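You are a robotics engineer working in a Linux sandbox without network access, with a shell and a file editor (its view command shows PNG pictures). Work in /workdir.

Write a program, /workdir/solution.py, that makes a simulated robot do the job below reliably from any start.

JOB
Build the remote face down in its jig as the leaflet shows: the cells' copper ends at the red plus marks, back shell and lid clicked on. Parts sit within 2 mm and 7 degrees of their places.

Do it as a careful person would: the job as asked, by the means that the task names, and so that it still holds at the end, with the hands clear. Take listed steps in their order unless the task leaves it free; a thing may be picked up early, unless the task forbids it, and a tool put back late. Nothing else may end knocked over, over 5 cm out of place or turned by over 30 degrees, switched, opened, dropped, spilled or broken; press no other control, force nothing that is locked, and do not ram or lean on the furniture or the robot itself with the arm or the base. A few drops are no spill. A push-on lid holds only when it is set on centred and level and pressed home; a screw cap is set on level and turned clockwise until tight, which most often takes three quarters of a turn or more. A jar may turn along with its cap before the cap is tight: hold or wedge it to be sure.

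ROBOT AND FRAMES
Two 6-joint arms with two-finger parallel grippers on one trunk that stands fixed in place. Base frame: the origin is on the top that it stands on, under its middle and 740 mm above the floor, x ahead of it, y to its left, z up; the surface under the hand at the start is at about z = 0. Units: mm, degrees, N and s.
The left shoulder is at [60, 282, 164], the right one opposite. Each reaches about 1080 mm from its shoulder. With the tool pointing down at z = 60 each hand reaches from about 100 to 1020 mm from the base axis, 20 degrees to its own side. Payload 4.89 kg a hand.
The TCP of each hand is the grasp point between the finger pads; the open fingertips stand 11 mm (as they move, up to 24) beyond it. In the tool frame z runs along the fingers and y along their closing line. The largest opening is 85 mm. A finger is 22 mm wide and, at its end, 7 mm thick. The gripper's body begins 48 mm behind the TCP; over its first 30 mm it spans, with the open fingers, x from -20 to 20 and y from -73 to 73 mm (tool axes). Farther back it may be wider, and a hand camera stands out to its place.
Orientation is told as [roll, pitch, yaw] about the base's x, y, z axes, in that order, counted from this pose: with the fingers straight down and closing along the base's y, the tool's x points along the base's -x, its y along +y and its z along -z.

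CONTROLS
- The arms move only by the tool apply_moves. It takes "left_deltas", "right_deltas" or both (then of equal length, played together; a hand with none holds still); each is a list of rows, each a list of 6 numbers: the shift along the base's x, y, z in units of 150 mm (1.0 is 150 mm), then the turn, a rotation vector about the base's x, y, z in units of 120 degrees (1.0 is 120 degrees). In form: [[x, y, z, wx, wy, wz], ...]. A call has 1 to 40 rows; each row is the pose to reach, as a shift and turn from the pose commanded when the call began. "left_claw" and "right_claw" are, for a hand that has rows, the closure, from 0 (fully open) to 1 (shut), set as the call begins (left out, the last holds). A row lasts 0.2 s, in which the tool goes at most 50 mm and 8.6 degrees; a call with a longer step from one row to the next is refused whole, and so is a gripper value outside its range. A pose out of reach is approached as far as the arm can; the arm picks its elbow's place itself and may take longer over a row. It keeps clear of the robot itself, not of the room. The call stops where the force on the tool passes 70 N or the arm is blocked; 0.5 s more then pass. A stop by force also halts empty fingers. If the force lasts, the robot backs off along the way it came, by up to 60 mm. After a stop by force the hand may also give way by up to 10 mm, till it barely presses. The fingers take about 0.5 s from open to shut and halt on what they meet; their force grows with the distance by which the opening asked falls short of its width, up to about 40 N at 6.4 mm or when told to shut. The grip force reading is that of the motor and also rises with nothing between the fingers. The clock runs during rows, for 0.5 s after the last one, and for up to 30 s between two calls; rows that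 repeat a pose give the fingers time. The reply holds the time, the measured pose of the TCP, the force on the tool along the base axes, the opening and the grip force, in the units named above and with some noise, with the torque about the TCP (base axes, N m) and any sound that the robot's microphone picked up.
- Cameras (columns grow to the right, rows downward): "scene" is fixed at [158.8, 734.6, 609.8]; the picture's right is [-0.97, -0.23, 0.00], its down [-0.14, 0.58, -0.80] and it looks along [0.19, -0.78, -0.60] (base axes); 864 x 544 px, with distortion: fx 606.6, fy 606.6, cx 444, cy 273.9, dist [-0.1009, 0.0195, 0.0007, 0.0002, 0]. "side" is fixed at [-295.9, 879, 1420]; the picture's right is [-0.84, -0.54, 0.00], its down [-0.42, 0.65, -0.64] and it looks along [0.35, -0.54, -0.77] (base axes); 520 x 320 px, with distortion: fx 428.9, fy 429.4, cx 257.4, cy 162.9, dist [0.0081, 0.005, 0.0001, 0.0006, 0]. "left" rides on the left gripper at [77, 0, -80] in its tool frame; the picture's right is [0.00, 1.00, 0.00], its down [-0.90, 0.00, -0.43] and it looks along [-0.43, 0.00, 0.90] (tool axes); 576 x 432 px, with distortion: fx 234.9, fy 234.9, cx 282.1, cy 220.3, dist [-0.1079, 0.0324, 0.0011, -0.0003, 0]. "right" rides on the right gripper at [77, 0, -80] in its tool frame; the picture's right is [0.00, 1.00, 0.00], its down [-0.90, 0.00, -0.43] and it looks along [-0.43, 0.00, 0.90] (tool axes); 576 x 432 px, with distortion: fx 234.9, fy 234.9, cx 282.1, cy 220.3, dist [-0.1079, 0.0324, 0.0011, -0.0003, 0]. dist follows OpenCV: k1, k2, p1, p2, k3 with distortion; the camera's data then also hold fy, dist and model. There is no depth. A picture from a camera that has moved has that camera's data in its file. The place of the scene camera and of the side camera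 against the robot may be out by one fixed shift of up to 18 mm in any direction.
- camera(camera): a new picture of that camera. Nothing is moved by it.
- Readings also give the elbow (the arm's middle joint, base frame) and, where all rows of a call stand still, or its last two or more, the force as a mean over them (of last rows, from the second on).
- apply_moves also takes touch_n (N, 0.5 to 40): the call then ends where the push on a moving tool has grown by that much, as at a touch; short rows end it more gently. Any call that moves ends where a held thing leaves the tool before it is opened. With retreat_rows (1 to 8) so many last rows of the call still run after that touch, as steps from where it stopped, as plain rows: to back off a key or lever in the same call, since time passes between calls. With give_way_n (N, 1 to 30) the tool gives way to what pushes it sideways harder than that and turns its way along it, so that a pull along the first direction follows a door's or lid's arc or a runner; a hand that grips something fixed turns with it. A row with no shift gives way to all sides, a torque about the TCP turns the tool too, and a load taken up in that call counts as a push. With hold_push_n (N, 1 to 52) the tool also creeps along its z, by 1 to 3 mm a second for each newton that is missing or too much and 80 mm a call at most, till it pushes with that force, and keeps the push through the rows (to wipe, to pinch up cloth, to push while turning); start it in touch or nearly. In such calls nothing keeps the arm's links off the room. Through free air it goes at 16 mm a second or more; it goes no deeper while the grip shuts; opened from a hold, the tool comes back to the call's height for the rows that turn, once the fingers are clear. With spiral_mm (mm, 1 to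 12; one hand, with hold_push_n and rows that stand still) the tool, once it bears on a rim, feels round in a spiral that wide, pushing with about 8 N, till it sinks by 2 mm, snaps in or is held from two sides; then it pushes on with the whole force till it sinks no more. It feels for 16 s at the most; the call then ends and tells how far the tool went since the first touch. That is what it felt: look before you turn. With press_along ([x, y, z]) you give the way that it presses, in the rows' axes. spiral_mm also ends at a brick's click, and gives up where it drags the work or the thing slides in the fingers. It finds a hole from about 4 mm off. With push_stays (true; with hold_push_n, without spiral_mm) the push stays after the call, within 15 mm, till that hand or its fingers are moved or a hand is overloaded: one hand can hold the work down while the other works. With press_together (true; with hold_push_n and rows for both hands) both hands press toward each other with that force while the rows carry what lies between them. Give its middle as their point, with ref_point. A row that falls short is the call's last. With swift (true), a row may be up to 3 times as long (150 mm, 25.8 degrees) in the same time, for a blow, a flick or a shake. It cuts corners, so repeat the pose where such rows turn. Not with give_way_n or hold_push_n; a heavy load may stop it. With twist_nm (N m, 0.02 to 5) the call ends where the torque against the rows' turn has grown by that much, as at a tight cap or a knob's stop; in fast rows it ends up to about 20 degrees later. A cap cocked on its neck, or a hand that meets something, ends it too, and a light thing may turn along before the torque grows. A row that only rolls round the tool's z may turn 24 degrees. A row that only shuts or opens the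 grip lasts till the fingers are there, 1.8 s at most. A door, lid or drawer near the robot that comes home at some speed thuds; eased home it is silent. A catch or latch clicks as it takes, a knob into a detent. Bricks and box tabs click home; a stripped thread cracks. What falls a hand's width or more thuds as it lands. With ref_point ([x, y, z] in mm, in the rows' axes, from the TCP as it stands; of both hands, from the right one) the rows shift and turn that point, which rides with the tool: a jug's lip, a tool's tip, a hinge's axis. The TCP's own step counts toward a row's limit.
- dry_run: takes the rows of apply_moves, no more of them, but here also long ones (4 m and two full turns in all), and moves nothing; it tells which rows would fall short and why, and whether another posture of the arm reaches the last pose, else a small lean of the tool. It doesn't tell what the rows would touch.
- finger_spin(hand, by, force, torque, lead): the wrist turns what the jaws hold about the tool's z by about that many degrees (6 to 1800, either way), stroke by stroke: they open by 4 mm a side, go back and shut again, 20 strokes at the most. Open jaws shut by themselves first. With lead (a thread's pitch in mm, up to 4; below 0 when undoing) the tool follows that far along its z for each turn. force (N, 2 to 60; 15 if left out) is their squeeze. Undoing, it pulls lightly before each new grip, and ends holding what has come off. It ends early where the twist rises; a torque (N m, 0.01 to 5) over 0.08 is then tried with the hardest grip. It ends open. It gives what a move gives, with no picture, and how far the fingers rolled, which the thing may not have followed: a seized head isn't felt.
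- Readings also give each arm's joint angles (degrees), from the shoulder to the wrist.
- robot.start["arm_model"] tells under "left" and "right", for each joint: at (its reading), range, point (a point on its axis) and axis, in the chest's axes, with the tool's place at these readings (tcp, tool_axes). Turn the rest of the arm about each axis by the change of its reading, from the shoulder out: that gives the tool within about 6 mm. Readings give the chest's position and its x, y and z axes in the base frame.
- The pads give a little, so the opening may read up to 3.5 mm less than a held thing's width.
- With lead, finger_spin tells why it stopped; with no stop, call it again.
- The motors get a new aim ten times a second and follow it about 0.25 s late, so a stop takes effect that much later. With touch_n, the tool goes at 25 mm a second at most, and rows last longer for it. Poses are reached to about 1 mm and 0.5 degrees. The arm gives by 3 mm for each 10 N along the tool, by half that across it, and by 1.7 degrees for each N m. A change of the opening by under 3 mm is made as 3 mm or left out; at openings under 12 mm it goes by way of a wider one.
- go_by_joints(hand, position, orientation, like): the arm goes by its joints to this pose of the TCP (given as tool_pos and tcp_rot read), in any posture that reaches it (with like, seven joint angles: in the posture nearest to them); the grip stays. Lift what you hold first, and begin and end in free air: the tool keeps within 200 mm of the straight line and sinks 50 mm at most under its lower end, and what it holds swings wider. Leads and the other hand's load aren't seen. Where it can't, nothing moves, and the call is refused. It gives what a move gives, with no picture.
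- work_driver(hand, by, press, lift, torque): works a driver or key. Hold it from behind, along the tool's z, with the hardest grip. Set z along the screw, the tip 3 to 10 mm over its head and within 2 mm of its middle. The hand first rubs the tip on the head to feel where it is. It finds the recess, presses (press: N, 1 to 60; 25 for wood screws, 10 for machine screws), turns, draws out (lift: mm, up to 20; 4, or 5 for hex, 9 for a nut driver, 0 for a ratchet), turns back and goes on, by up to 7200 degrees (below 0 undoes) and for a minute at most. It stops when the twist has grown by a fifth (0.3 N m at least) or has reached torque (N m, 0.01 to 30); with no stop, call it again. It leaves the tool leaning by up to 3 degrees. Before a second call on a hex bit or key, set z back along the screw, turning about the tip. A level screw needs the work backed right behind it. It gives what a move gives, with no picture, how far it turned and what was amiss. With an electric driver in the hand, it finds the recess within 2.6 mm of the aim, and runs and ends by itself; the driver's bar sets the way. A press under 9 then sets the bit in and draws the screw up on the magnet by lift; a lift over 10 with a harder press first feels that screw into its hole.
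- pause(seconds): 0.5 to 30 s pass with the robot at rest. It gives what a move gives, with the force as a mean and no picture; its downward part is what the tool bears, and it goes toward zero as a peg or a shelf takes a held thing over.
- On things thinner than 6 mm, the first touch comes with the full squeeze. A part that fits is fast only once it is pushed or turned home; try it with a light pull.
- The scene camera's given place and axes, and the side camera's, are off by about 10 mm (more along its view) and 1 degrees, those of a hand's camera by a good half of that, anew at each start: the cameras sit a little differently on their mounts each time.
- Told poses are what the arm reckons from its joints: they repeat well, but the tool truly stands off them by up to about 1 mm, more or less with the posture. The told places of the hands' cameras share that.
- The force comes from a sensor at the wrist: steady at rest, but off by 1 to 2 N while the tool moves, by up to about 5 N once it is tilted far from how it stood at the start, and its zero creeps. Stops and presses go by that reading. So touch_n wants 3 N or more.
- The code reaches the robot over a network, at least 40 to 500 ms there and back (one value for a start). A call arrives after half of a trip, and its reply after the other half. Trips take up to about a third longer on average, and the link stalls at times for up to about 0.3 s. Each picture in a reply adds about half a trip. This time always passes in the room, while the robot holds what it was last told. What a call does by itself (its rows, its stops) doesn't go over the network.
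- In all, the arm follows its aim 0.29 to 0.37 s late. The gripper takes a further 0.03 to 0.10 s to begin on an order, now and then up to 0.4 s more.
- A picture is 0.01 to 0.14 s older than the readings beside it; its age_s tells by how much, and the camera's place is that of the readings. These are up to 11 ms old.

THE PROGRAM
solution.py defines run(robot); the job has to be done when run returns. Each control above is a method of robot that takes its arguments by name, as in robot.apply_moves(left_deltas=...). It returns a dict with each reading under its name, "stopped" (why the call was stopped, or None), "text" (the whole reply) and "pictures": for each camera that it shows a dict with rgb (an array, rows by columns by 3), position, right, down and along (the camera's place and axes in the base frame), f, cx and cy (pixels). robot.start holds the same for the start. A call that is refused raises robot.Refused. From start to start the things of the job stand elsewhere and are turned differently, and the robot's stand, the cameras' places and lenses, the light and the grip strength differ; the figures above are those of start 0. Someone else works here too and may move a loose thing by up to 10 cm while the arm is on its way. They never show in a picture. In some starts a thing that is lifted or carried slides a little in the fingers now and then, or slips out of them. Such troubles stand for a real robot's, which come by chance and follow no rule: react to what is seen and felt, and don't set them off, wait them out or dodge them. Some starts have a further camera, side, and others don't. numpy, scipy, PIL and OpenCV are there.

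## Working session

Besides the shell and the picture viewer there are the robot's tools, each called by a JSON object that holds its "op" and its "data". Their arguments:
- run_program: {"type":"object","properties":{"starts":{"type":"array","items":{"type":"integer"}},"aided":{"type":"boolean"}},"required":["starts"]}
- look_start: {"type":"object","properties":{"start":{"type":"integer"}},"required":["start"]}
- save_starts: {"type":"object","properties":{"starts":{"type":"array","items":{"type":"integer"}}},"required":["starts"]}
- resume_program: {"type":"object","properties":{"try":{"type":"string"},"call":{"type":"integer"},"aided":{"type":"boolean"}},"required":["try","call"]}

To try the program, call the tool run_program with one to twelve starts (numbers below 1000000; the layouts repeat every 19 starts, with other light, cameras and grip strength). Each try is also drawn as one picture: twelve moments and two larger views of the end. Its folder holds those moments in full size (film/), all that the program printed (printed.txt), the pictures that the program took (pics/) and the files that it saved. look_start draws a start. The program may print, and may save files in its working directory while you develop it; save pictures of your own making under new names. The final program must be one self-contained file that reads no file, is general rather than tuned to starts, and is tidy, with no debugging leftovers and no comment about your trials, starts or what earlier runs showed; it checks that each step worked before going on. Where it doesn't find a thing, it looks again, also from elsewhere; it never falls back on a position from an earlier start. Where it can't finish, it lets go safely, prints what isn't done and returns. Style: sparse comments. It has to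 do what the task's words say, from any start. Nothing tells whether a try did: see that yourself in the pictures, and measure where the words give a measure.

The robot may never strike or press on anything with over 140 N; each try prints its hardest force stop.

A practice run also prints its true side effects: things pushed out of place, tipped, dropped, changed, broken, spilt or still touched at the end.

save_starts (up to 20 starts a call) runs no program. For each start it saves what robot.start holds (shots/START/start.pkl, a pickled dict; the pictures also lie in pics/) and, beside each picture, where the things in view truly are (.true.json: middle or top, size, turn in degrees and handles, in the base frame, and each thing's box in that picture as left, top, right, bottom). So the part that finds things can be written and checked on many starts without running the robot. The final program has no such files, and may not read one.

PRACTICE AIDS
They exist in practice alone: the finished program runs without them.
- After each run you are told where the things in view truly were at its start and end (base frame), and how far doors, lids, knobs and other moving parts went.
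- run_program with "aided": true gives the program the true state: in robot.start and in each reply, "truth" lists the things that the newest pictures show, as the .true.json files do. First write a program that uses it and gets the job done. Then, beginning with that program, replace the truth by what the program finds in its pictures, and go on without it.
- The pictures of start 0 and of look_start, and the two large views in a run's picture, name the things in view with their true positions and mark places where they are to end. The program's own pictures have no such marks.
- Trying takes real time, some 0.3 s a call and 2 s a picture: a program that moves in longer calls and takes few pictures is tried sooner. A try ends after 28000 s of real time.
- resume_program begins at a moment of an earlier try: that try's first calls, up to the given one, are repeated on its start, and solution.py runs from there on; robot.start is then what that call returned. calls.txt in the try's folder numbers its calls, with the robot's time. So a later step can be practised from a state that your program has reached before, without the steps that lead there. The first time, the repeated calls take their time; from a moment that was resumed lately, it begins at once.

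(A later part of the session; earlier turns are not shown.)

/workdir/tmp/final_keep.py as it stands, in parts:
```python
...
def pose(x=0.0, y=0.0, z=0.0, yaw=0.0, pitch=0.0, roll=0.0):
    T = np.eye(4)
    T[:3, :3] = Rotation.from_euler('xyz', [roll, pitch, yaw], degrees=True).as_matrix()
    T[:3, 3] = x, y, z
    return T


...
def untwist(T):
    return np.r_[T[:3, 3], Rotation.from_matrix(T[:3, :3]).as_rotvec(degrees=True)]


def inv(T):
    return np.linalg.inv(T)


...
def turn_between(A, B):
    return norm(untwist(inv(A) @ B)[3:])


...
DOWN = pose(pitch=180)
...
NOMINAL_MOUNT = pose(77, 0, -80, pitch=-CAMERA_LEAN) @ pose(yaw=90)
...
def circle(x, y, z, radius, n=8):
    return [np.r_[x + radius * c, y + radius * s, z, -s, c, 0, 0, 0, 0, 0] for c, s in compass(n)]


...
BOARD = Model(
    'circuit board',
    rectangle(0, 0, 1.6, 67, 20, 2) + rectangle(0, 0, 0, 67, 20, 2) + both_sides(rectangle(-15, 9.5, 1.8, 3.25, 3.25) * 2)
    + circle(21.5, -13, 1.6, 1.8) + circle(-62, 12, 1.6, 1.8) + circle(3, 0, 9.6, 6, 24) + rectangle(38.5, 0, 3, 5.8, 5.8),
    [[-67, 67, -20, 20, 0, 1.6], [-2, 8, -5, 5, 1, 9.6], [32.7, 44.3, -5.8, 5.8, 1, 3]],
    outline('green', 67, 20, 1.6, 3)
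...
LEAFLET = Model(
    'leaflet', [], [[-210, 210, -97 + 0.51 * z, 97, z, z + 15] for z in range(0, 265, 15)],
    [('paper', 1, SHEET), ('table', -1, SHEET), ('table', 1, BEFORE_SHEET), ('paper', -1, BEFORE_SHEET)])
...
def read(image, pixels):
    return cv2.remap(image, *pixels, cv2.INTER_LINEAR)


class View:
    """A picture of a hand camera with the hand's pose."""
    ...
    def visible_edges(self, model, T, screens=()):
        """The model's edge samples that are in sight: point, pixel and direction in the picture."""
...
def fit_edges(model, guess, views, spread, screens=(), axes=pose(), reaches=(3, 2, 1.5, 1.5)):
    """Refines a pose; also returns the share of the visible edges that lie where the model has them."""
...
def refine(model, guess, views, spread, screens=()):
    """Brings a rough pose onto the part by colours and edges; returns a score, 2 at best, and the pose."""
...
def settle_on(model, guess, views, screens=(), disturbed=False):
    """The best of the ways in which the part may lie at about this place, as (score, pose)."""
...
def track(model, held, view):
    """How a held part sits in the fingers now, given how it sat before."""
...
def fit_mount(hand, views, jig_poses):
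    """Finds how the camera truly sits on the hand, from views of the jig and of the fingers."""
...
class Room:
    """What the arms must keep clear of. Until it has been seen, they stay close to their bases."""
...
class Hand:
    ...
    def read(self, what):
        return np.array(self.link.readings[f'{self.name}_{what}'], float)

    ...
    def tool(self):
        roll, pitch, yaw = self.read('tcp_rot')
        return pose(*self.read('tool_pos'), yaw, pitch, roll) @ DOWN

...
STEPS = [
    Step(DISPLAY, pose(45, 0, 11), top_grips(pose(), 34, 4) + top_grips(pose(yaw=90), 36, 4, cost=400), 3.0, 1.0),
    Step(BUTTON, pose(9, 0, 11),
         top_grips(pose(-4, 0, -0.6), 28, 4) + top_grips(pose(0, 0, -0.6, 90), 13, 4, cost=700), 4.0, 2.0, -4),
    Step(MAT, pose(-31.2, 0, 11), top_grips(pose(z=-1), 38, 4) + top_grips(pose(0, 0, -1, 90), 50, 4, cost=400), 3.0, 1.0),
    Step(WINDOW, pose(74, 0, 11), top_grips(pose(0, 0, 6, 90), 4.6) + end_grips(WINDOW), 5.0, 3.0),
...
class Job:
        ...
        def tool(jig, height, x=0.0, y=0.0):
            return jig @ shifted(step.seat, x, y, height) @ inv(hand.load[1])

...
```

View /workdir/tmp/a.png

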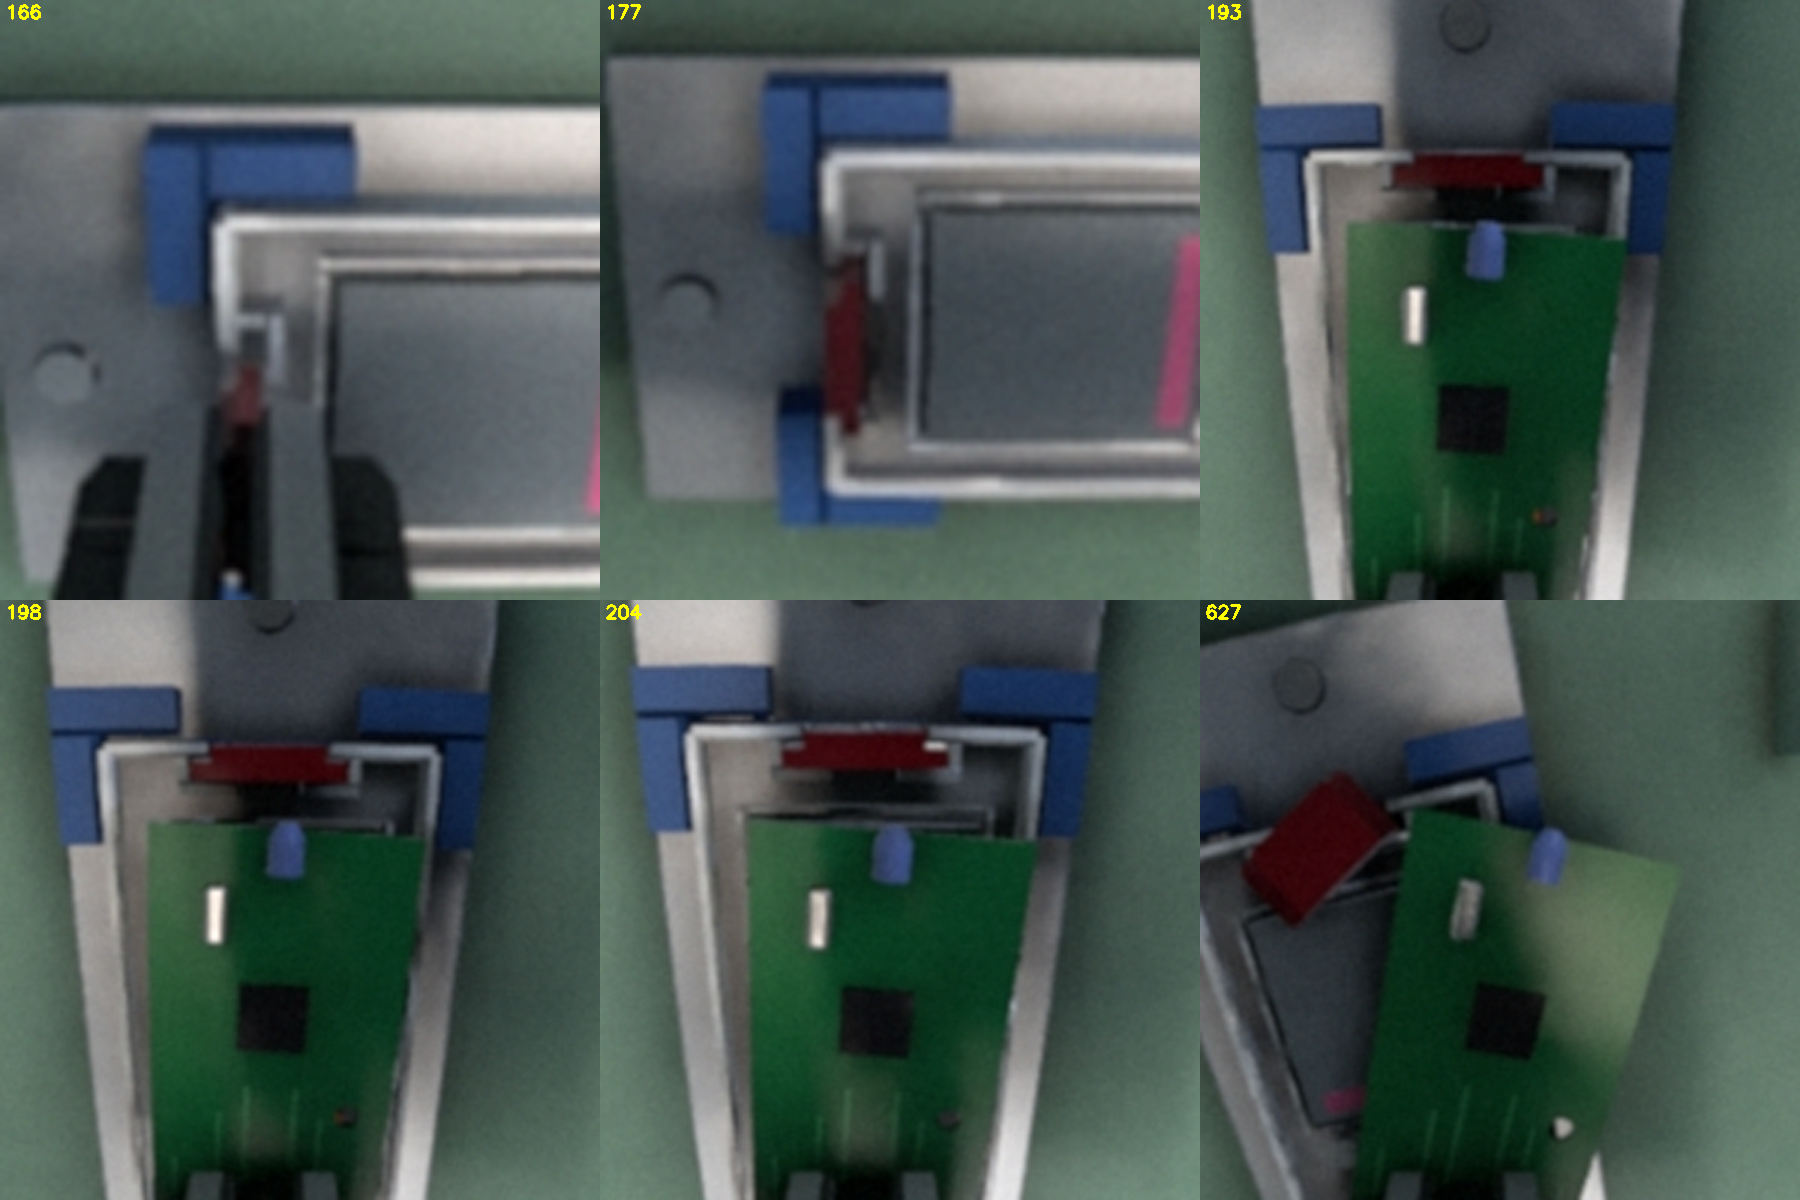

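View /workdir/tmp/b.png

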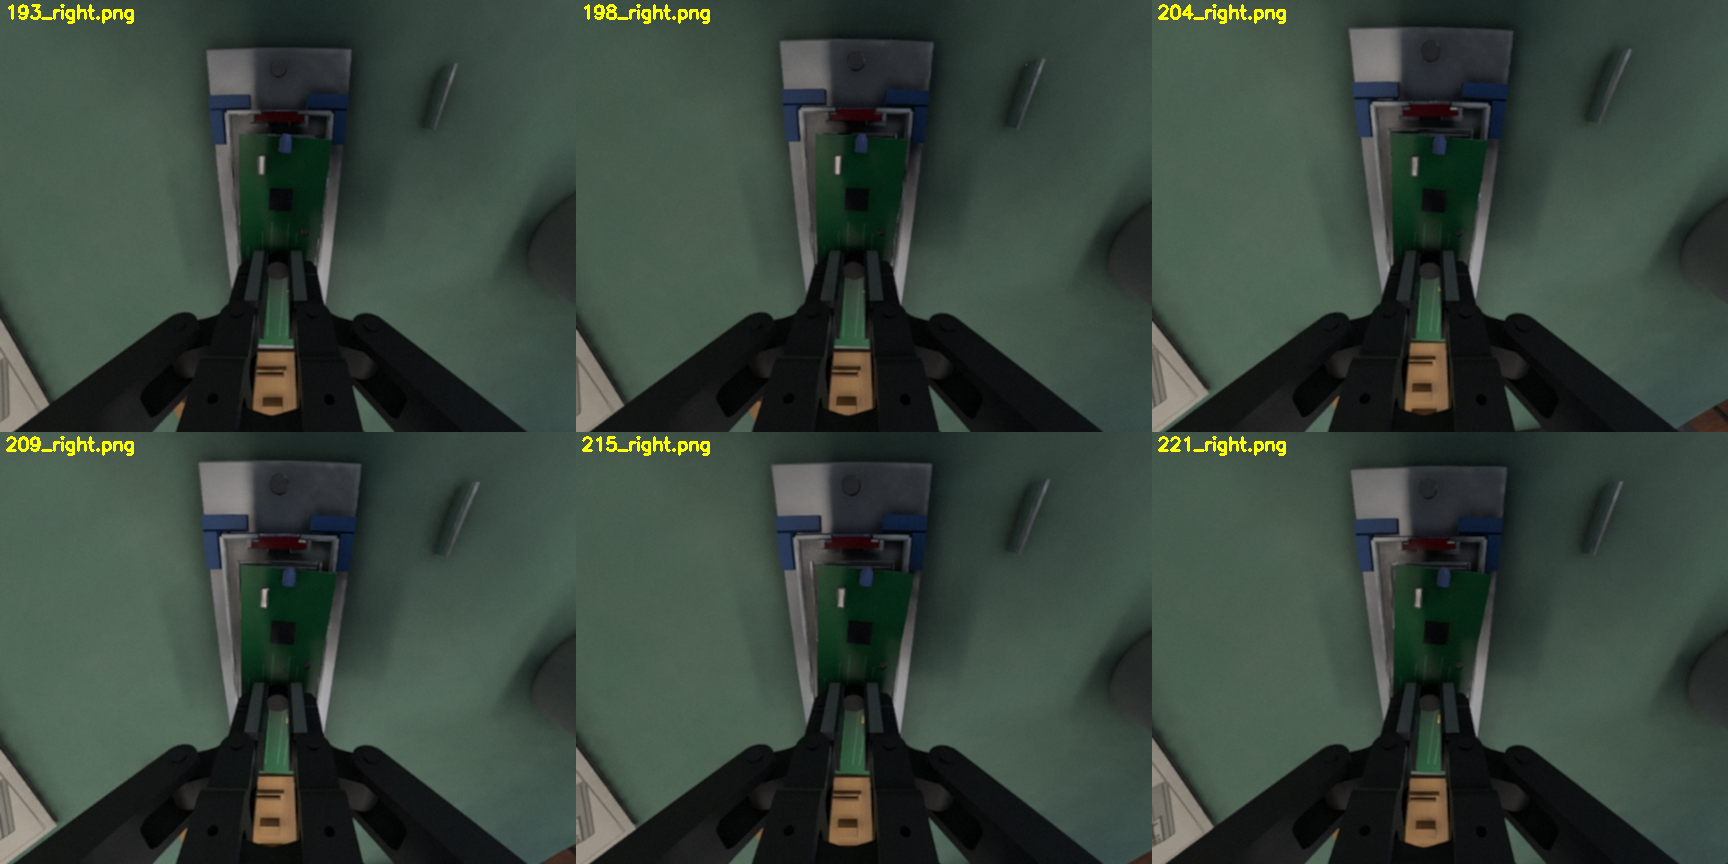

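```bash
cd /workdir; sed -n 18,430p src/p3_vision.py
```

```text
    'copper': ((0.64, -1.5, -1.5), (1.1, -0.22, 0.5)),
    'pink': ((0.48, 0.27, -1.2), (1.3, 0.8, 0.6)),
    'bright pink': ((0.48, 0.33, -0.8), (1.05, 0.8, 0.6)),
    'red': ((0.42, 0.06, -3.0), (3.0, 0.6, 0.6)),
}
BLENDS = {'ground': ('table', 'wood'), 'plain': ('ground', 'neutral')}
COLOUR_FADE = (0.08, 0.08, 0.35)
GRID = 4
RECOGNISED, CONVINCING = 1.1, 1.5


def read(image, pixels):
    return cv2.remap(image, *pixels, cv2.INTER_LINEAR)


class View:
    """A picture of a hand camera with the hand's pose."""

    def __init__(self, picture, hand):
        self.hand, self.tool, self.opening = hand, hand.tool, hand.opening
        self.lens = [float(v) for v in (picture['f'], picture['fy'], picture['cx'], picture['cy'], *picture['dist'])]
        self.rgb = picture['rgb'].astype(np.float32)
        self.gripper = gripper_boxes(self.opening)
        self.grid = np.mgrid[GRID // 2:self.rgb.shape[0]:GRID, GRID // 2:self.rgb.shape[1]:GRID][::-1].transpose(1, 2, 0)

    @property
    def camera(self):
        return self.tool @ self.hand.mount

    def through_lens(self, x, y, depth):
        depth = np.maximum(depth, 1e-3)
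        x, y = np.clip(x / depth, -2, 2), np.clip(y / depth, -2, 2)
        fx, fy, cx, cy, k1, k2, p1, p2, k3 = self.lens
        r = x * x + y * y
        s = 1 + r * (k1 + r * (k2 + r * k3)) + 2 * p1 * y + 2 * p2 * x
        return fx * (x * s + p2 * r) + cx, fy * (y * s + p1 * r) + cy

    def project(self, points, camera=None):
        C = self.camera if camera is None else camera
        return np.stack(self.through_lens(*((points - C[:3, 3]) @ C[:3, :3]).T), -1)

    def pixels(self, poses, points):
        """The columns and rows at which the points are seen, for each of many poses."""
        to_camera = (inv(self.camera) @ poses)[:, :3].transpose(1, 0, 2).astype(np.float32)
        return self.through_lens(*to_camera @ np.c_[points, np.ones(len(points))].T.astype(np.float32))

    def on_plane(self, pixels, z):
        fx, fy, cx, cy, *distortion = self.lens
        K = np.array([[fx, 0, cx], [0, fy, cy], [0, 0, 1]])
        flat = cv2.undistortPoints(np.array(pixels, float).reshape(-1, 1, 2), K, np.array(distortion))[:, 0]
        rays = np.c_[flat, np.ones(len(flat))] @ self.camera[:3, :3].T
        eye = self.camera[:3, 3]
        return eye + rays * ((eye[2] - z) / np.maximum(-rays[:, 2], 0.05))[:, None]

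    def hidden(self, points, T, boxes):
        to_local = inv(T)
        return blocked(apply(to_local, points), apply(to_local, self.camera[:3, 3]), boxes)

    def colours(self):
        red, green, blue = np.log(cv2.GaussianBlur(self.rgb, (0, 0), 0.7) + 3).transpose(2, 0, 1)
        colours = np.dstack([red - green, blue - green, green])
        table = colours[(abs(colours[..., :2] - TABLE_HUE) < 0.1).all(2)]
        return colours - (np.median(table, 0) if len(table) > 5000 else np.r_[TABLE_HUE, np.median(green)]).astype(np.float32)

    def mask(self, chosen):
        return cv2.resize(chosen.reshape(self.grid.shape[:2]).astype(np.float32), self.rgb.shape[1::-1])

    def past_fingers(self):
        hidden = self.hidden(self.on_plane(self.grid, 10), self.tool, self.gripper[:-2] + [-1, 1] * 3)
        return self.mask(~hidden & (self.grid[..., 1].ravel() < 0.9 * len(self.rgb)))

    def free(self):
        """Where the picture shows the bench, and neither the fingers nor the leaflet or a wall."""
        room, ground = self.hand.room, self.on_plane(self.grid, 10)
        return self.past_fingers * self.mask(room.holds(ground) & ~self.hidden(ground, room.leaflet, room.leaflet_boxes + [-8, 8, -5, 0, 0, 0]))

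    @functools.lru_cache(maxsize=48)
    def likeness(self, colour, blur=0.0):
        """From 0 to 1, how well each pixel has the colour.

        A 'spot' is anything small that stands out; 'sheen' is a streak that is bluer than both its sides.
        """
        if blur:
            like = cv2.GaussianBlur(self.likeness(colour), (0, 0), blur)
        elif colour in BLENDS:
            like = np.maximum(*map(self.likeness, BLENDS[colour]))
        elif colour == 'sheen':
            disc = cv2.getStructuringElement(cv2.MORPH_ELLIPSE, (15, 15))
            rise = cv2.morphologyEx(cv2.GaussianBlur(self.colours[..., 1], (0, 0), 1.0), cv2.MORPH_TOPHAT, disc)
            like = np.clip((rise - np.median(rise) - 0.012) / 0.06, 0, 1)
        elif colour == 'spot':
            fine = self.colours * np.float32([2.5, 2.5, 1])
            around = (cv2.medianBlur(np.clip(fine * 32 + 128.5, 0, 255).astype(np.uint8), 17) - np.float32(128)) / 32
            like = np.clip((norm(fine - around) - 0.12) / 0.25, 0, 1)
        else:
            like = 1
            for channel, low, high, fade in zip(cv2.split(self.colours), *COLOURS[colour], COLOUR_FADE):
                like = like * np.clip(1 - np.maximum(low - channel, channel - high) / fade, 0, 1)
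        return like.astype(np.float32)

    def sample(self, image, T, points):
        return read(image, self.pixels(T[None], np.array(points, float)))[0]

    def shows(self, model, T):
        return self.sample(self.free, T, model.corners).min() > 0.5

    def match(self, model, poses, blur=0.7, masked=True):
        """How well the colours fit the model at each of the poses, 1 at best."""
        total, probes = 0, model.probes[model.posture(poses[0])]
        for colour, weight, points in probes:
            pixels = [self.pixels(poses, p) for p in points]
            like = functools.reduce(np.minimum, [read(self.likeness(colour, blur), p) for p in pixels])
            seen = read(self.free if masked else self.past_fingers, pixels[0])
            total = total + weight * (like * seen).sum(1) / np.maximum(seen.sum(1), 0.7 * seen.shape[1])
        return total / sum(max(0, probe[1]) for probe in probes)

    def visible_edges(self, model, T, screens=()):
        """The model's edge samples that are in sight: point, pixel and direction in the picture."""
        point, along, facing, radius = np.split(model.edges, [3, 6, 9], axis=1)
        ray = apply(inv(T), self.camera[:3, 3]) - point
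        side = np.cross(along, ray)
        point = point + radius * side / norm(side)[:, None]
        world = apply(T, point)
        pixel = self.project(world)
        tangent = self.project(apply(T, point + 0.1 * along)) - pixel
        seen = (pixel > 10).all(1) & (pixel < np.array(self.rgb.shape[1::-1]) - 10).all(1) & (norm(tangent) > 0.03)
        seen &= (facing * ray).sum(1) >= 0.25 * norm(facing) * norm(ray)
        seen &= ~self.hidden(world, T, model.boxes)
        if model.name != 'fingers':
            seen &= ~self.hidden(world, self.tool, self.gripper + [-0.7, 0.7, 0, 0, 0, 0.5])
        for other, at in screens:
            seen &= ~self.hidden(world, at, other.boxes + [-0.5, 0.5] * 3)
        return point[seen], pixel[seen], tangent[seen] / norm(tangent[seen])[:, None]

    def gradients(self):
        smooth = cv2.GaussianBlur(self.rgb, (0, 0), 0.9)
        scale = 8 * (cv2.blur(smooth.mean(2), (7, 7)) + 0.3 * self.rgb.mean())[..., None]
        x, y = (cv2.Sobel(smooth, cv2.CV_32F, *order) / scale for order in ((1, 0), (0, 1)))
        return np.dstack([(y * y).sum(2), -2 * (x * y).sum(2), (x * x).sum(2)])

    def edge_match(self, edges, poses):
        """For each pose, the share of the given edge samples that fall on an edge running their way."""
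        point, (tx, ty) = edges[0], edges[2].T
        if len(point) < 5:
            return np.zeros(len(poses))
        yy, xy, xx = cv2.split(read(self.gradients, self.pixels(poses, point)))
        slope = np.sqrt(np.maximum((tx * tx - ty * ty) * (yy - xx) + 2 * tx * ty * xy, 0))
        return (slope / (slope + 0.1)).mean(1)

    def find_edges(self, model, T, reach, screens=()):
        """For the model's visible edge samples: point, nearest edge pixel, edge normal and weight."""
        point, pixel, tangent = self.visible_edges(model, T, screens)
        if not len(point):
            return point, pixel, tangent, np.zeros(0)
        normal = tangent[:, ::-1] * [1, -1]
        offsets = np.arange(-reach - 1, reach + 1.01, 0.25)
        profile = 0
        for k in (-1, 0, 1):
            at = (pixel[:, None] + normal[:, None] * offsets[:, None] + k * tangent[:, None]).astype(np.float32)
            profile = profile + cv2.remap(self.rgb, at[..., 0], at[..., 1], cv2.INTER_CUBIC) / 3
        slope = 4 * norm(ndimage.gaussian_filter1d(profile, 2.0, axis=1, order=1, mode='nearest'))
        slope /= profile.mean((1, 2))[:, None] + 0.3 * self.rgb.mean()
        inner = offsets[1:-1]
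        peak = (slope[:, 1:-1] >= slope[:, :-2]) & (slope[:, 1:-1] > slope[:, 2:]) & (abs(inner) <= reach)
        merit = peak * slope[:, 1:-1] * np.exp(-0.5 * (inner / (0.6 * reach)) ** 2)
        best = merit.argmax(1) + 1
        a, b, c = (slope[np.arange(len(best)), best + k] for k in (-1, 0, 1))
        shift = offsets[best] + 0.125 * np.clip((a - c) / np.minimum(a - 2 * b + c, -1e-9), -1, 1)
        return point, pixel + normal * shift[:, None], normal, (merit.max(1) > 0) * np.clip((b - 0.03) / 0.15, 0, 1)

    def edge_errors(self, found, T, camera=None):
        point, pixel, normal, _ = found
        return ((self.project(apply(T, point), camera) - pixel) * normal).sum(1)


def solve(errors, weights, x, spread, scale, rounds=3):
    """Robust Gauss-Newton steps with a prior around zero; returns the solution and its covariance."""
    prior = 0.5 / np.asarray(spread, float) ** 2
    for _ in range(rounds):
        e = errors(x)
        J = np.array([(errors(x + 1e-3 * d) - e) * 1e3 for d in np.eye(len(x))]).T
        w = weights / (1 + (e / scale) ** 2)
        H = J.T @ (J * w[:, None]) + np.diag(prior)
        x = x - np.linalg.solve(H, J.T @ (w * e) + prior * x)
    return x, inv(H)


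def varied(model, T, axes):
    """A function that shifts T along the axes and turns it about the model's middle."""
    frame = axes.copy()
    frame[:3, 3] = apply(T, model.middle)
    local = inv(frame) @ T
    return lambda x: frame @ twist(x) @ local


def fit_edges(model, guess, views, spread, screens=(), axes=pose(), reaches=(3, 2, 1.5, 1.5)):
    """Refines a pose; also returns the share of the visible edges that lie where the model has them."""
    at, x = varied(model, guess, axes), np.zeros(6)
    for reach in reaches:
        found = [view.find_edges(model, at(x), reach, screens) for view in views]
        weights = np.concatenate([f[3] for f in found])
        if weights.sum() < 5:
            return guess, 0.0

        def errors(x):
            T = at(x)
            return np.concatenate([view.edge_errors(f, T) for view, f in zip(views, found)])
        x, _ = solve(errors, weights, x, spread, max(0.35, reach / 4), 2)
    return at(x), float(np.mean(weights * np.exp(-0.5 * (errors(x) / 0.5) ** 2)))


def climb(model, guess, score, spread, axes=pose(), rounds=5):
    """Random search for a better pose."""
    at, x, random = varied(model, guess, axes), np.zeros(6), np.random.default_rng(0)
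    for k in range(rounds):
        tries = x + random.normal(size=(300, 6)) * spread * 0.6 ** k
        tries[0] = x
        x = tries[score(at(tries)).argmax()]
    return at(x)


def colour_match(model, views, poses, blur=0.7):
    return sum(view.match(model, poses, blur) for view in views) / len(views)


def refine(model, guess, views, spread, screens=()):
    """Brings a rough pose onto the part by colours and edges; returns a score, 2 at best, and the pose."""
    edges = [view.visible_edges(model, guess, screens) for view in views]
    T = climb(model, guess, lambda poses: sum(view.match(model, poses) + view.edge_match(e, poses)
                                              for view, e in zip(views, edges)), np.array(spread) * (np.array(spread) > 0.6))
    T, quality = fit_edges(model, T, views, spread, screens)
    return quality + colour_match(model, views, T[None])[0], T


def thinned(points, spacing):
    return points[np.sort(np.unique(np.round(points[:, :2] / spacing) @ [1, 1e5], return_index=True)[1])]


def search(model, views, rests, where=None, count=3, effort=30000):
    """Rough poses, anywhere in the first view, at which the colours suit the model best."""
    turns = twist(np.outer(np.arange(0, 360 / len(model.symmetries), 7.5), np.eye(6)[5]))
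    view, starts, scores = views[0], [], []
    for rest in rests:
        colour, _, points = model.probes[model.posture(rest)][0]
        anchor = points[0][norm(points[0] - model.middle).argmin()]
        like = view.likeness(colour, 0.7) * view.free
        pixels = np.argwhere(like > 0.45)
        if not len(pixels):
            continue
        pixels = pixels[np.argsort(-view.likeness(colour, 1.5)[tuple(pixels.T)])]
        seeds, spacing = thinned(view.on_plane(pixels[:, ::-1], apply(rest, anchor)[2]), 2.0), 2.0
        seeds = seeds[where(seeds)] if where else seeds
        while len(seeds) * len(turns) > effort:
            spacing *= 1.2
            seeds = thinned(seeds, spacing)
        if len(seeds):
            poses = np.repeat((turns @ rest)[None], len(seeds), 0)
            poses[..., :3, 3] += seeds[:, None] - carry(turns @ rest, anchor[None])[:, 0]
            starts.append(poses.reshape(-1, 4, 4))
            scores.append(colour_match(model, views, starts[-1], 1.5))
    if not starts:
        return []
    starts, scores, found = np.concatenate(starts), np.concatenate(scores), []
    while len(found) < count and scores.max() > 0.2:
        best = scores.argmax()
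        found.append(climb(model, starts[best], functools.partial(colour_match, model, views), np.array([4, 4, 0, 0, 0, 4]), rounds=4))
        pixels = view.project(carry(starts, model.middle[None])[:, 0])
        scores[norm(pixels - pixels[best]) < 0.6 * norm(view.project(apply(found[-1], model.corners)) - pixels[best]).max()] = 0
    return found


def recognise(model, views, doubts, guesses=()):
    """The likeliest pose of a part in any of the views, as (score, pose, view).

    Each doubt is (model, pose, penalty): something else is there, or the part was looked for there in vain.
    """
    fits = []
    for view in views:
        def penalty(points):
            return sum(cost * view.hidden(points, T, other.bounds) for other, T, cost in doubts) + np.zeros(len(points))
        for T in [*guesses, *search(model, [view], model.rests, lambda p: penalty(p) == 0),
                  *search(model, [view], model.rests + model.perches, lambda p: penalty(p) > 0, 2)]:
            score, T = refine(model, T, [view], [2, 2, 3, 2, 2, 3])
            score -= penalty(apply(T, model.middle)[None])[0] + model.doubt * (1 + 1.5 * model.lies_flat(T))
            fits.append((score, T, view))
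    return max(fits, key=first, default=(0, None, None))


def at_rest(model, T, rest, eye):
    """The pose that looks like T from the eye, but lies as the rest does."""
    middle, level = apply(T, model.middle), apply(rest, model.middle)
    axis = int(model.posture(rest) != ON_END)
    U = pose(yaw=np.angle(complex(*T[:2, axis]) / complex(*rest[:2, axis]), deg=True)) @ rest
    return shifted(U, *(eye + (middle - eye) * (eye[2] - level[2]) / (eye[2] - middle[2]) - apply(U, model.middle)))


def sunk(model, T, screens):
    """How far the pose has the part inside the table, or its middle inside the work."""
    in_work = lift_over(apply(T, model.middle)[None], [(other.boxes, at) for other, at in screens], 0)
    return max(in_work, -1 - apply(T, model.edges[:, :3])[:, 2].min())


def after_fall(model, guess, views, screens):
    """Fits of a part that lies near the guess, but may have landed at any height, tilted or upside down."""
    view, fits, tilted = views[0], [], 0.18 if model.lies_flat(guess) else 0.08
    middle = view.project(apply(guess, model.middle)[None])
    reach = 1.5 * norm(view.project(apply(guess, model.corners)) - middle).max()
    lies = {tuple(np.round(rest[2, :3])): rest for rest in model.rests if model.posture(rest) in (model.posture(guess), UPRIGHT)}
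    for lie in map(model.grounded, [*lies.values(), *model.tumbles]):
        rough = [T for z in range(0, 36, 4)
                 for T in search(model, views, [shifted(lie, z=z)], lambda p: norm(view.project(p) - middle) < reach, 1, 4000)]
        for T in sorted(rough, key=lambda T: -colour_match(model, views, T[None])[0])[:2]:
            for U in [T, model.half_turned(T, 'yaw')][:3 - len(model.symmetries)]:
                for spread, doubt in (([2, 2, 3, 0.2, 0.2, 3], 0.02), ([3, 3, 4, 12, 12, 4], tilted), ([2, 2, 2, 5, 5, 3], tilted)):
                    score, U = refine(model, U, views, spread, screens)
                    fits.append((score - doubt, U))
    return fits


def settle_on(model, guess, views, screens=(), disturbed=False):
    """The best of the ways in which the part may lie at about this place, as (score, pose)."""
    eye, flat = views[0].camera[:3, 3], model.lies_flat(guess)
    guesses = [guess] if flat or len(model.symmetries) > 1 else [guess, model.half_turned(guess, 'yaw')]
    rests = [rest for rest in model.rests + model.perches if model.posture(rest) == model.posture(guess)] or [model.grounded(UPSIDE_DOWN)]
    fits = [refine(model, at_rest(model, T, rest, eye), views, [2, 2, 0.4, 0.4, 0.4, 3], screens) for T in guesses for rest in rests]
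    for T in guesses + [max(fits, key=first)[1]]:
        score, T = refine(model, T, views, [3, 3, 3, 4, 4, 4], screens)
        fits.append((score - (0.15 if len(views) == 1 or flat or model is PLATE else 0.06), T))
    if len(views) > 1 and (disturbed or max(fits, key=first)[0] < CONVINCING):
        fits += after_fall(model, guess, views, screens)
    score, T = max(((score - 0.15 * min(sunk(model, T, screens), 4), T) for score, T in fits), key=first)
    if flat and T[:3, 2] @ guess[:3, 2] < 0:
        T = model.half_turned(T, 'roll')
    return score, T


def track(model, held, view):
    """How a held part sits in the fingers now, given how it sat before."""
    guess = view.tool @ held
    edges = view.visible_edges(model, guess)

    def unlikely(poses):
        return 0.006 * norm(carry(poses, model.corners) - apply(guess, model.corners)).mean(1) ** 1.5
    slid = climb(model, guess, lambda poses: view.edge_match(edges, poses) + 0.3 * view.match(model, poses) - unlikely(poses),
                 np.array([4, 0, 3, 0, 7, 0]), view.tool)
    T, quality = fit_edges(model, guess, [view], [1, 0.4, 0.5, 0.7, 2, 0.6], axes=view.tool)
    slid, better = fit_edges(model, slid, [view], [1, 0.4, 1, 0.7, 2, 0.6], axes=view.tool)
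    return inv(view.tool) @ (slid if better - unlikely(slid[None])[0] > quality + 0.1 else T)


def cramped(T, view):
    """Whether something stands close to the foot of a part that lies flat on the table or a board."""
    points = [(0, y, -z) for y in np.linspace(-20, 20, 9) for z in (5, 9, 13, 17)]
    ground, seen = view.sample(view.likeness('table' if T[2, 3] < 7 else 'ground'), T, points), view.sample(view.free, T, points)
    return T[2, 3] < 13 and ((1 - ground) * seen).mean() > 0.1


def bareness(model, T, view, way):
    """How much bare table the view shows on this side of the part; anything else counts against it."""
    swept = np.vstack([apply(T, model.corners)[:, :2], apply(T, model.middle)[:2] + 18 * compass(12)])
    points = np.vstack([np.c_[swept, np.zeros(len(swept))] + distance * way for distance in range(10, 61, 10)])
    seen = view.sample(view.free, pose(), points) * ~view.hidden(points, T, model.bounds)
    return (seen * (view.sample(view.likeness('table', 1.5), pose(), points) - 0.88)).mean()


def table_points(view):
    bare = cv2.erode(view.likeness('table', 2), np.ones((3, 3)))
    points = view.on_plane(view.grid[bare[view.grid[..., 1], view.grid[..., 0]] > 0.6], 0)
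    return points[points[:, 0] > 100]


def find_leaflet(views):
    def score(poses):
        return sum(view.match(LEAFLET, poses, 1.5, masked=False) for view in views)
    poses = twist([(x, y, 0, 0, 0, yaw) for x in range(480, 720, 8) for y in range(-300, 301, 40) for yaw in range(-130, -49, 4)])
    T = poses[score(poses).argmax()]
    for _ in range(3):
        T = climb(LEAFLET, T, score, np.array([80, 4, 0, 0, 0, 1.5]), T)
    return T


def find_jig(view):
    """The best fit of the jig; till the camera's mount is known, the jig may seem higher or lower than it is."""
    rough = [T for z in (-20, -10, 0, 10, 20) for T in search(JIG, [view], [pose(z=z)], count=1, effort=15000)]
    fits = [refine(JIG, U, [view], [5, 5, 5, 2, 2, 2]) for T in rough for U in (T, JIG.half_turned(T, 'yaw'))]
    return max(fits, key=first, default=(0, None))


def fit_mount(hand, views, jig_poses):
    """Finds how the camera truly sits on the hand, from views of the jig and of the fingers."""
    jig = pose(*np.mean([T[:2, 3] for T in jig_poses], 0), 0, yaw_of(jig_poses[0]))
    spread = [20, 20, 0.4, 0.1, 0.1, 5, 10, 10, 10, 2, 2, 2]
    x = np.zeros(12)
    jig_edges = [view.find_edges(JIG, T, 1.5) for view, T in zip(views, jig_poses)]
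    finger_edges = []
    for scale, reach in ((30, 0), (3, 0), (0.7, 3), (0.5, 2), (0.35, 1.5), (0.35, 1.5)):
        if reach:
            jig_edges = [view.find_edges(JIG, jig @ twist(x[:6]), reach) for view in views]
            finger_edges = [view.find_edges(finger_model(view.opening), view.tool, reach) for view in views]

        def errors(x):
            T, mount = jig @ twist(x[:6]), NOMINAL_MOUNT @ twist(x[6:])
            return np.concatenate([v.edge_errors(f, T, v.tool @ mount) for v, f in zip(views, jig_edges)]
                                  + [v.edge_errors(f, v.tool, v.tool @ mount) for v, f in zip(views, finger_edges)])
        weights = np.concatenate([f[3] for f in jig_edges + finger_edges])
        x, _ = solve(errors, weights, x, spread, scale)
        hand.mount = NOMINAL_MOUNT @ twist(x[6:])
    return jig @ twist(x[:6]), float(np.mean(weights * np.exp(-0.5 * (errors(x) / 0.5) ** 2)))
```

```bash
cd /workdir; cat runs/040_start5713/pics/193_right.json; echo; ls runs/040_start5713/pics | grep -v png | head -5; cat dev/lib0.py | head -60; nproc; free -g
```

```text
{"position": [227.6, -73.2, 135.8], "right": [-1.0, -0.0015, -0.0045], "down": [-0.0032, 0.9027, 0.4301], "along": [0.0034, 0.4301, -0.9027], "f": 234.9, "cx": 282.1, "cy": 220.3, "fy": 234.9, "dist": [-0.1079, 0.0324, 0.0011, -0.0003, 0], "model": "radial", "age_s": 0.048}
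000_left.json
000_right.json
000_scene.json
000_side.json
010_right.json
import pickle, time, os
import numpy as np, cv2
from scipy.spatial.transform import Rotation as Rot

R0 = np.diag([-1.0, 1.0, -1.0])
def rpy2R(rpy): return Rot.from_euler('xyz', rpy, degrees=True).as_matrix() @ R0
def Rz(d): return Rot.from_euler('z', d, degrees=True).as_matrix()
def Ry(d): return Rot.from_euler('y', d, degrees=True).as_matrix()
def Rx(d): return Rot.from_euler('x', d, degrees=True).as_matrix()
CAM_P = np.array([77., 0, -80])
CAM_R = np.array([[0, 1, 0], [-0.9026, 0, -0.4304], [-0.4304, 0, 0.9026]]).T

class Bot:
    def __init__(s, robot):
        s.r = robot; s.last = robot.start; s.shots = []
        s.cmd = {h: s.pose(h) for h in ('left', 'right')}
    def pose(s, h):
        return np.array(s.last[h + '_tool_pos'], float), rpy2R(s.last[h + '_tcp_rot'])
    def move(s, h, p=None, R=None, claw=None, step=45., turn=8., hold=0, **kw):
        p0, Rc = s.cmd[h]
        p = p0 if p is None else np.array(p, float); R = Rc if R is None else R
        w = Rot.from_matrix(R @ Rc.T).as_rotvec(degrees=True); d = p - p0
        n = max(1, int(np.ceil(max(np.linalg.norm(d) / step, np.linalg.norm(w) / turn))))
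        rows = [list(np.r_[d / 150, w / 120] * min(i + 1, n) / n) for i in range(n + hold)]
        a = {h + '_deltas': rows}
        if claw is not None: a[h + '_claw'] = claw
        s.last = s.r.apply_moves(**a, **kw)
        s.cmd[h] = (p, R) if not s.last['stopped'] else s.pose(h)
        if s.last['stopped']: print('STOP', s.last['stopped'])
        return s.last
    def shot(s, cam, tag=''):
        r = s.r.camera(camera=cam)
        d = dict(r['pictures'][cam]); d['tag'] = tag; d['cam'] = cam
        d['read'] = {k: v for k, v in s.last.items() if k not in ('pictures',)}
        s.shots.append(d)
        return d
    def aim(s, h, target, dist, yaw=0., lean=0., **kw):
        """camera at dist from target; lean 0 = camera looks straight down"""
        R = Rz(yaw) @ Ry(25.5 - lean) @ R0
        along = R @ CAM_R[:, 2]
        return s.move(h, np.array(target) - along * dist - R @ CAM_P, R, **kw)
    def save(s):
        pickle.dump(s.shots, open('shots.pkl', 'wb'))

HAND_PTS = np.array([[x, y, z] for x in (-11, 11) for y in (-50, 50) for z in (24,)] +
                    [[x, y, -48] for x in (-20, 20) for y in (-73, 73)] +
                    [[x, y, z] for x in (60, 100) for y in (-25, 25) for z in (-70,)], float)
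def view_pose(target, yaw, lean, zmin, dist=90., roll=0.):
    R = Rz(yaw) @ Rx(roll) @ Ry(25.5 - lean) @ R0
    along = R @ CAM_R[:, 2]
    while True:
        p = np.array(target) - along * dist - R @ CAM_P
        if (p + HAND_PTS @ R.T)[:, 2].min() > zmin: return p, R
        dist += 2
def dry(b, h, p, R):
    p0, Rc = b.cmd[h]
    w = Rot.from_matrix(R @ Rc.T).as_rotvec(degrees=True); d = p - p0
    return b.r.dry_run(**{h + '_deltas': [list(np.r_[d / 150, w / 120])]})
2
               total        used        free      shared  buff/cache   available
Mem:               3           0           3           0           0           3
Swap:              0           0           0
```

```bash
cd /workdir; cat > dev/rp.py <<'E'
"""replay from a run's pics"""
import glob,json,sys,types,warnings,os
warnings.simplefilter('ignore')
SRC=os.environ.get('SRC','src')
exec(''.join(open(f).read() for f in sorted(glob.glob(f'/workdir/{SRC}/p[1-5]_*.py'))))
np.set_printoptions(precision=2,suppress=True,linewidth=170)
def fmt(w):
    e=Rotation.from_matrix(w[:3,:3]).as_euler('xyz',degrees=True)
    return f'<{w[0,3]:.1f} {w[1,3]:.1f} {w[2,3]:.1f} r{e[0]:.1f} p{e[1]:.1f} y{e[2]:.1f}>'
class FH:
    def __init__(s,name): s.name=name; s.mount=NOMINAL_MOUNT.copy(); s.room=ROOM; s.opening=85.2
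ROOM=Room([np.array([60,282.]),np.array([60,-282.])]); ROOM.left,ROOM.right,ROOM.front=600,-650,700
ROOM.leaflet=pose(800,yaw=-90); ROOM.leaflet_boxes=LEAFLET.boxes
H={n:FH(n) for n in ('left','right')}
def load(run,n,opening=85.2):
    f=glob.glob(f'/workdir/runs/{run}/pics/{n:03d}_*.png')[0]; name=f.split('_')[-1][:-4]
    j=json.load(open(f[:-3]+'json')); j['rgb']=cv2.imread(f)[...,::-1]
    C=np.eye(4); C[:3,:3]=Rotation.from_matrix(np.array([j['right'],j['down'],j['along']]).T).as_matrix(); C[:3,3]=j['position']
    h=H[name]; h.tool=C@inv(NOMINAL_MOUNT); h.opening=opening
    return View(j,h)
def calib(run,ns):
    views=[load(run,n) for n in ns]
    scores,poses=zip(*map(find_jig,views))
    jig,q=fit_mount(views[0].hand,views,poses)
    print('calib',fmt(jig),q,untwist(inv(NOMINAL_MOUNT)@views[0].hand.mount)); return jig
def numbers(run,name=''): return sorted(int(os.path.basename(f)[:3]) for f in glob.glob(f'/workdir/runs/{run}/pics/*_{name}*.png') if os.path.basename(f)[:3]!='000')
def draw(view,items,box=None,s=3):
    im=np.clip(view.rgb[...,::-1]*1.3,0,255).astype(np.uint8); im=cv2.resize(im,None,fx=s,fy=s,interpolation=cv2.INTER_CUBIC)
    for m,T,c in items:
        for p in view.visible_edges(m,T)[1]: cv2.circle(im,tuple(np.int32((p+0.5)*s)),1,c,-1)
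    return im if box is None else im[box[1]*s:box[3]*s,box[0]*s:box[2]*s]
E
cat > dev/y1.py <<'E'
exec(open('/workdir/dev/rp.py').read())
run='040_start5713'
jig=calib(run,[12,15,18])
v1,v2=load(run,181),load(run,185,28)
s,T=settle_on(BOARD,pose(309,228,17,-88),[v2,v1]); print(s,fmt(T))
g=STEPS[4].grips
v=load(run,190,12); print(fmt(v.tool@DOWN))
grip=min(g,key=lambda g:turn_between(T@g.tool,v.tool))
held=inv(grip.tool)
ims=[]
for n in [190,193,198,204,209,215,221,227,232,238,243,250]:
    v=load(run,n,12); new=track(BOARD,held,v)
    _,q=fit_edges(BOARD,v.tool@new,[v],[.01]*6)
    T2,q2=refine(BOARD,v.tool@new,[v],[2,2,1,2,2,4])
    print(n,untwist(new@grip.tool),round(q,2),'free',untwist(inv(v.tool)@T2@grip.tool),round(q2,2), fmt(inv(jig)@v.tool@new)); held=new
    if n<210: ims.append(draw(v,[(BOARD,v.tool@held,(0,0,255))],(200,100,360,380)))
cv2.imwrite('/workdir/tmp/a.png',np.hstack(ims[:4]))
E
time python dev/y1.py
```

```text
calib <227.9 4.9 0.7 r-0.0 p-0.0 y-90.1> 0.7479083965609902 [ 2.57  1.64  2.99  0.21 -0.07 -0.04]
1.7174567 <308.6 229.2 17.8 r-0.2 p-0.4 y-88.4>
<308.0 227.2 61.9 r-0.1 p-0.1 y91.6>Traceback (most recent call last):
  File "/workdir/dev/y1.py", line 15, in <module>
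    print(n,untwist(new@grip.tool),round(q,2),'free',untwist(inv(v.tool)@T2@grip.tool),round(q2,2), fmt(inv(jig)@v.tool@new)); held=new
                                                             ~~~~~~~~~~~^~~
ValueError: matmul: Input operand 1 does not have enough dimensions (has 0, gufunc core with signature (n?,k),(k,m?)->(n?,m?) requires 1)

real	0m6.310s
user	0m9.822s
sys	0m0.162s
```

```bash
cd /workdir; sed -i 's/T2,q2=refine/q2,T2=refine/' dev/y1.py; time python dev/y1.py
```

```text
calib <227.9 4.9 0.7 r-0.0 p-0.0 y-90.1> 0.7479083965609902 [ 2.57  1.64  2.99  0.21 -0.07 -0.04]
1.7174567 <308.6 229.2 17.8 r-0.2 p-0.4 y-88.4>
<308.0 227.2 61.9 r-0.1 p-0.1 y91.6>
190 [ 0.5  -0.2   0.41 -0.25 -0.01  0.22] 0.59 free [ 0.42 -0.55  0.51 -1.01  0.2   0.18] 1.43 <-225.0 79.7 33.3 r-0.2 p0.1 y1.4>
193 [ 1.12 -0.36 -1.45 -0.25  1.41  0.66] 0.47 free [0.84 1.61 0.11 3.02 0.37 3.25] 1.37 <-0.0 0.3 28.8 r0.1 p-1.4 y-0.5>
198 [ 0.38 -0.27 -1.62 -0.01  4.78  0.78] 0.36 free [ 1.49 -1.31 -0.35 -3.49 -0.32  2.94] 1.37 <-0.4 0.1 25.2 r0.4 p-3.6 y-0.0>
204 [ 0.6  -0.59 -1.88 -0.44  3.91  0.8 ] 0.5 free [ 0.77  0.59 -1.44 -0.25  2.38  3.32] 1.36 <-2.6 -0.4 25.6 r-0.7 p0.8 y0.1>
209 [ 0.5  -0.85 -1.92 -0.65  3.57  0.05] 0.45 free [ 0.51 -2.28 -0.96 -6.34  3.01  3.65] 1.31 <-2.7 0.0 25.6 r-0.3 p0.5 y0.9>
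215 [ 0.64 -1.12 -1.79 -0.81  3.15 -0.65] 0.44 free [ 0.15 -1.39  0.23 -3.98  2.14  4.5 ] 1.38 <-2.5 -0.3 26.2 r-0.3 p0.4 y0.8>
221 [ 1.22 -1.13 -2.13 -1.12  2.72 -0.14] 0.47 free [-0.15 -0.16 -0.39 -2.15  3.51  4.4 ] 1.38 <-1.6 0.4 27.4 r-0.2 p0.1 y-0.1>
227 [ 1.47 -1.23 -2.62 -0.69  2.39 -0.73] 0.44 free [-0.02  0.09 -0.21 -1.3   2.87  4.92] 1.4 <-1.9 -0.2 25.9 r0.5 p0.5 y0.4>
232 [ 1.59 -1.15 -2.66 -0.53  1.85 -1.16] 0.38 free [ 0.31  0.26 -0.88 -1.21  2.6   5.02] 1.39 <-2.1 0.2 25.6 r0.2 p0.5 y0.3>
238 [ 1.32 -1.07 -2.43 -0.19  1.86 -1.69] 0.31 free [ 0.25  0.49 -0.34 -0.    1.94  5.79] 1.43 <-1.8 -0.2 25.6 r0.5 p0.1 y0.3>
243 [ 0.91 -1.03 -1.95  0.1   1.67 -2.23] 0.28 free [ 0.45  0.69 -0.38  0.66  1.76  6.1 ] 1.42 <-1.7 -0.5 24.3 r0.3 p0.2 y0.8>
250 [ 0.8  -0.88 -1.44  0.13  1.33 -1.72] 0.3 free [ 0.55  0.46 -0.53 -0.41  1.76  5.7 ] 1.37 <-1.3 0.3 26.2 r0.3 p0.2 y-0.1>
real	0m9.206s
user	0m12.536s
sys	0m0.284s
```

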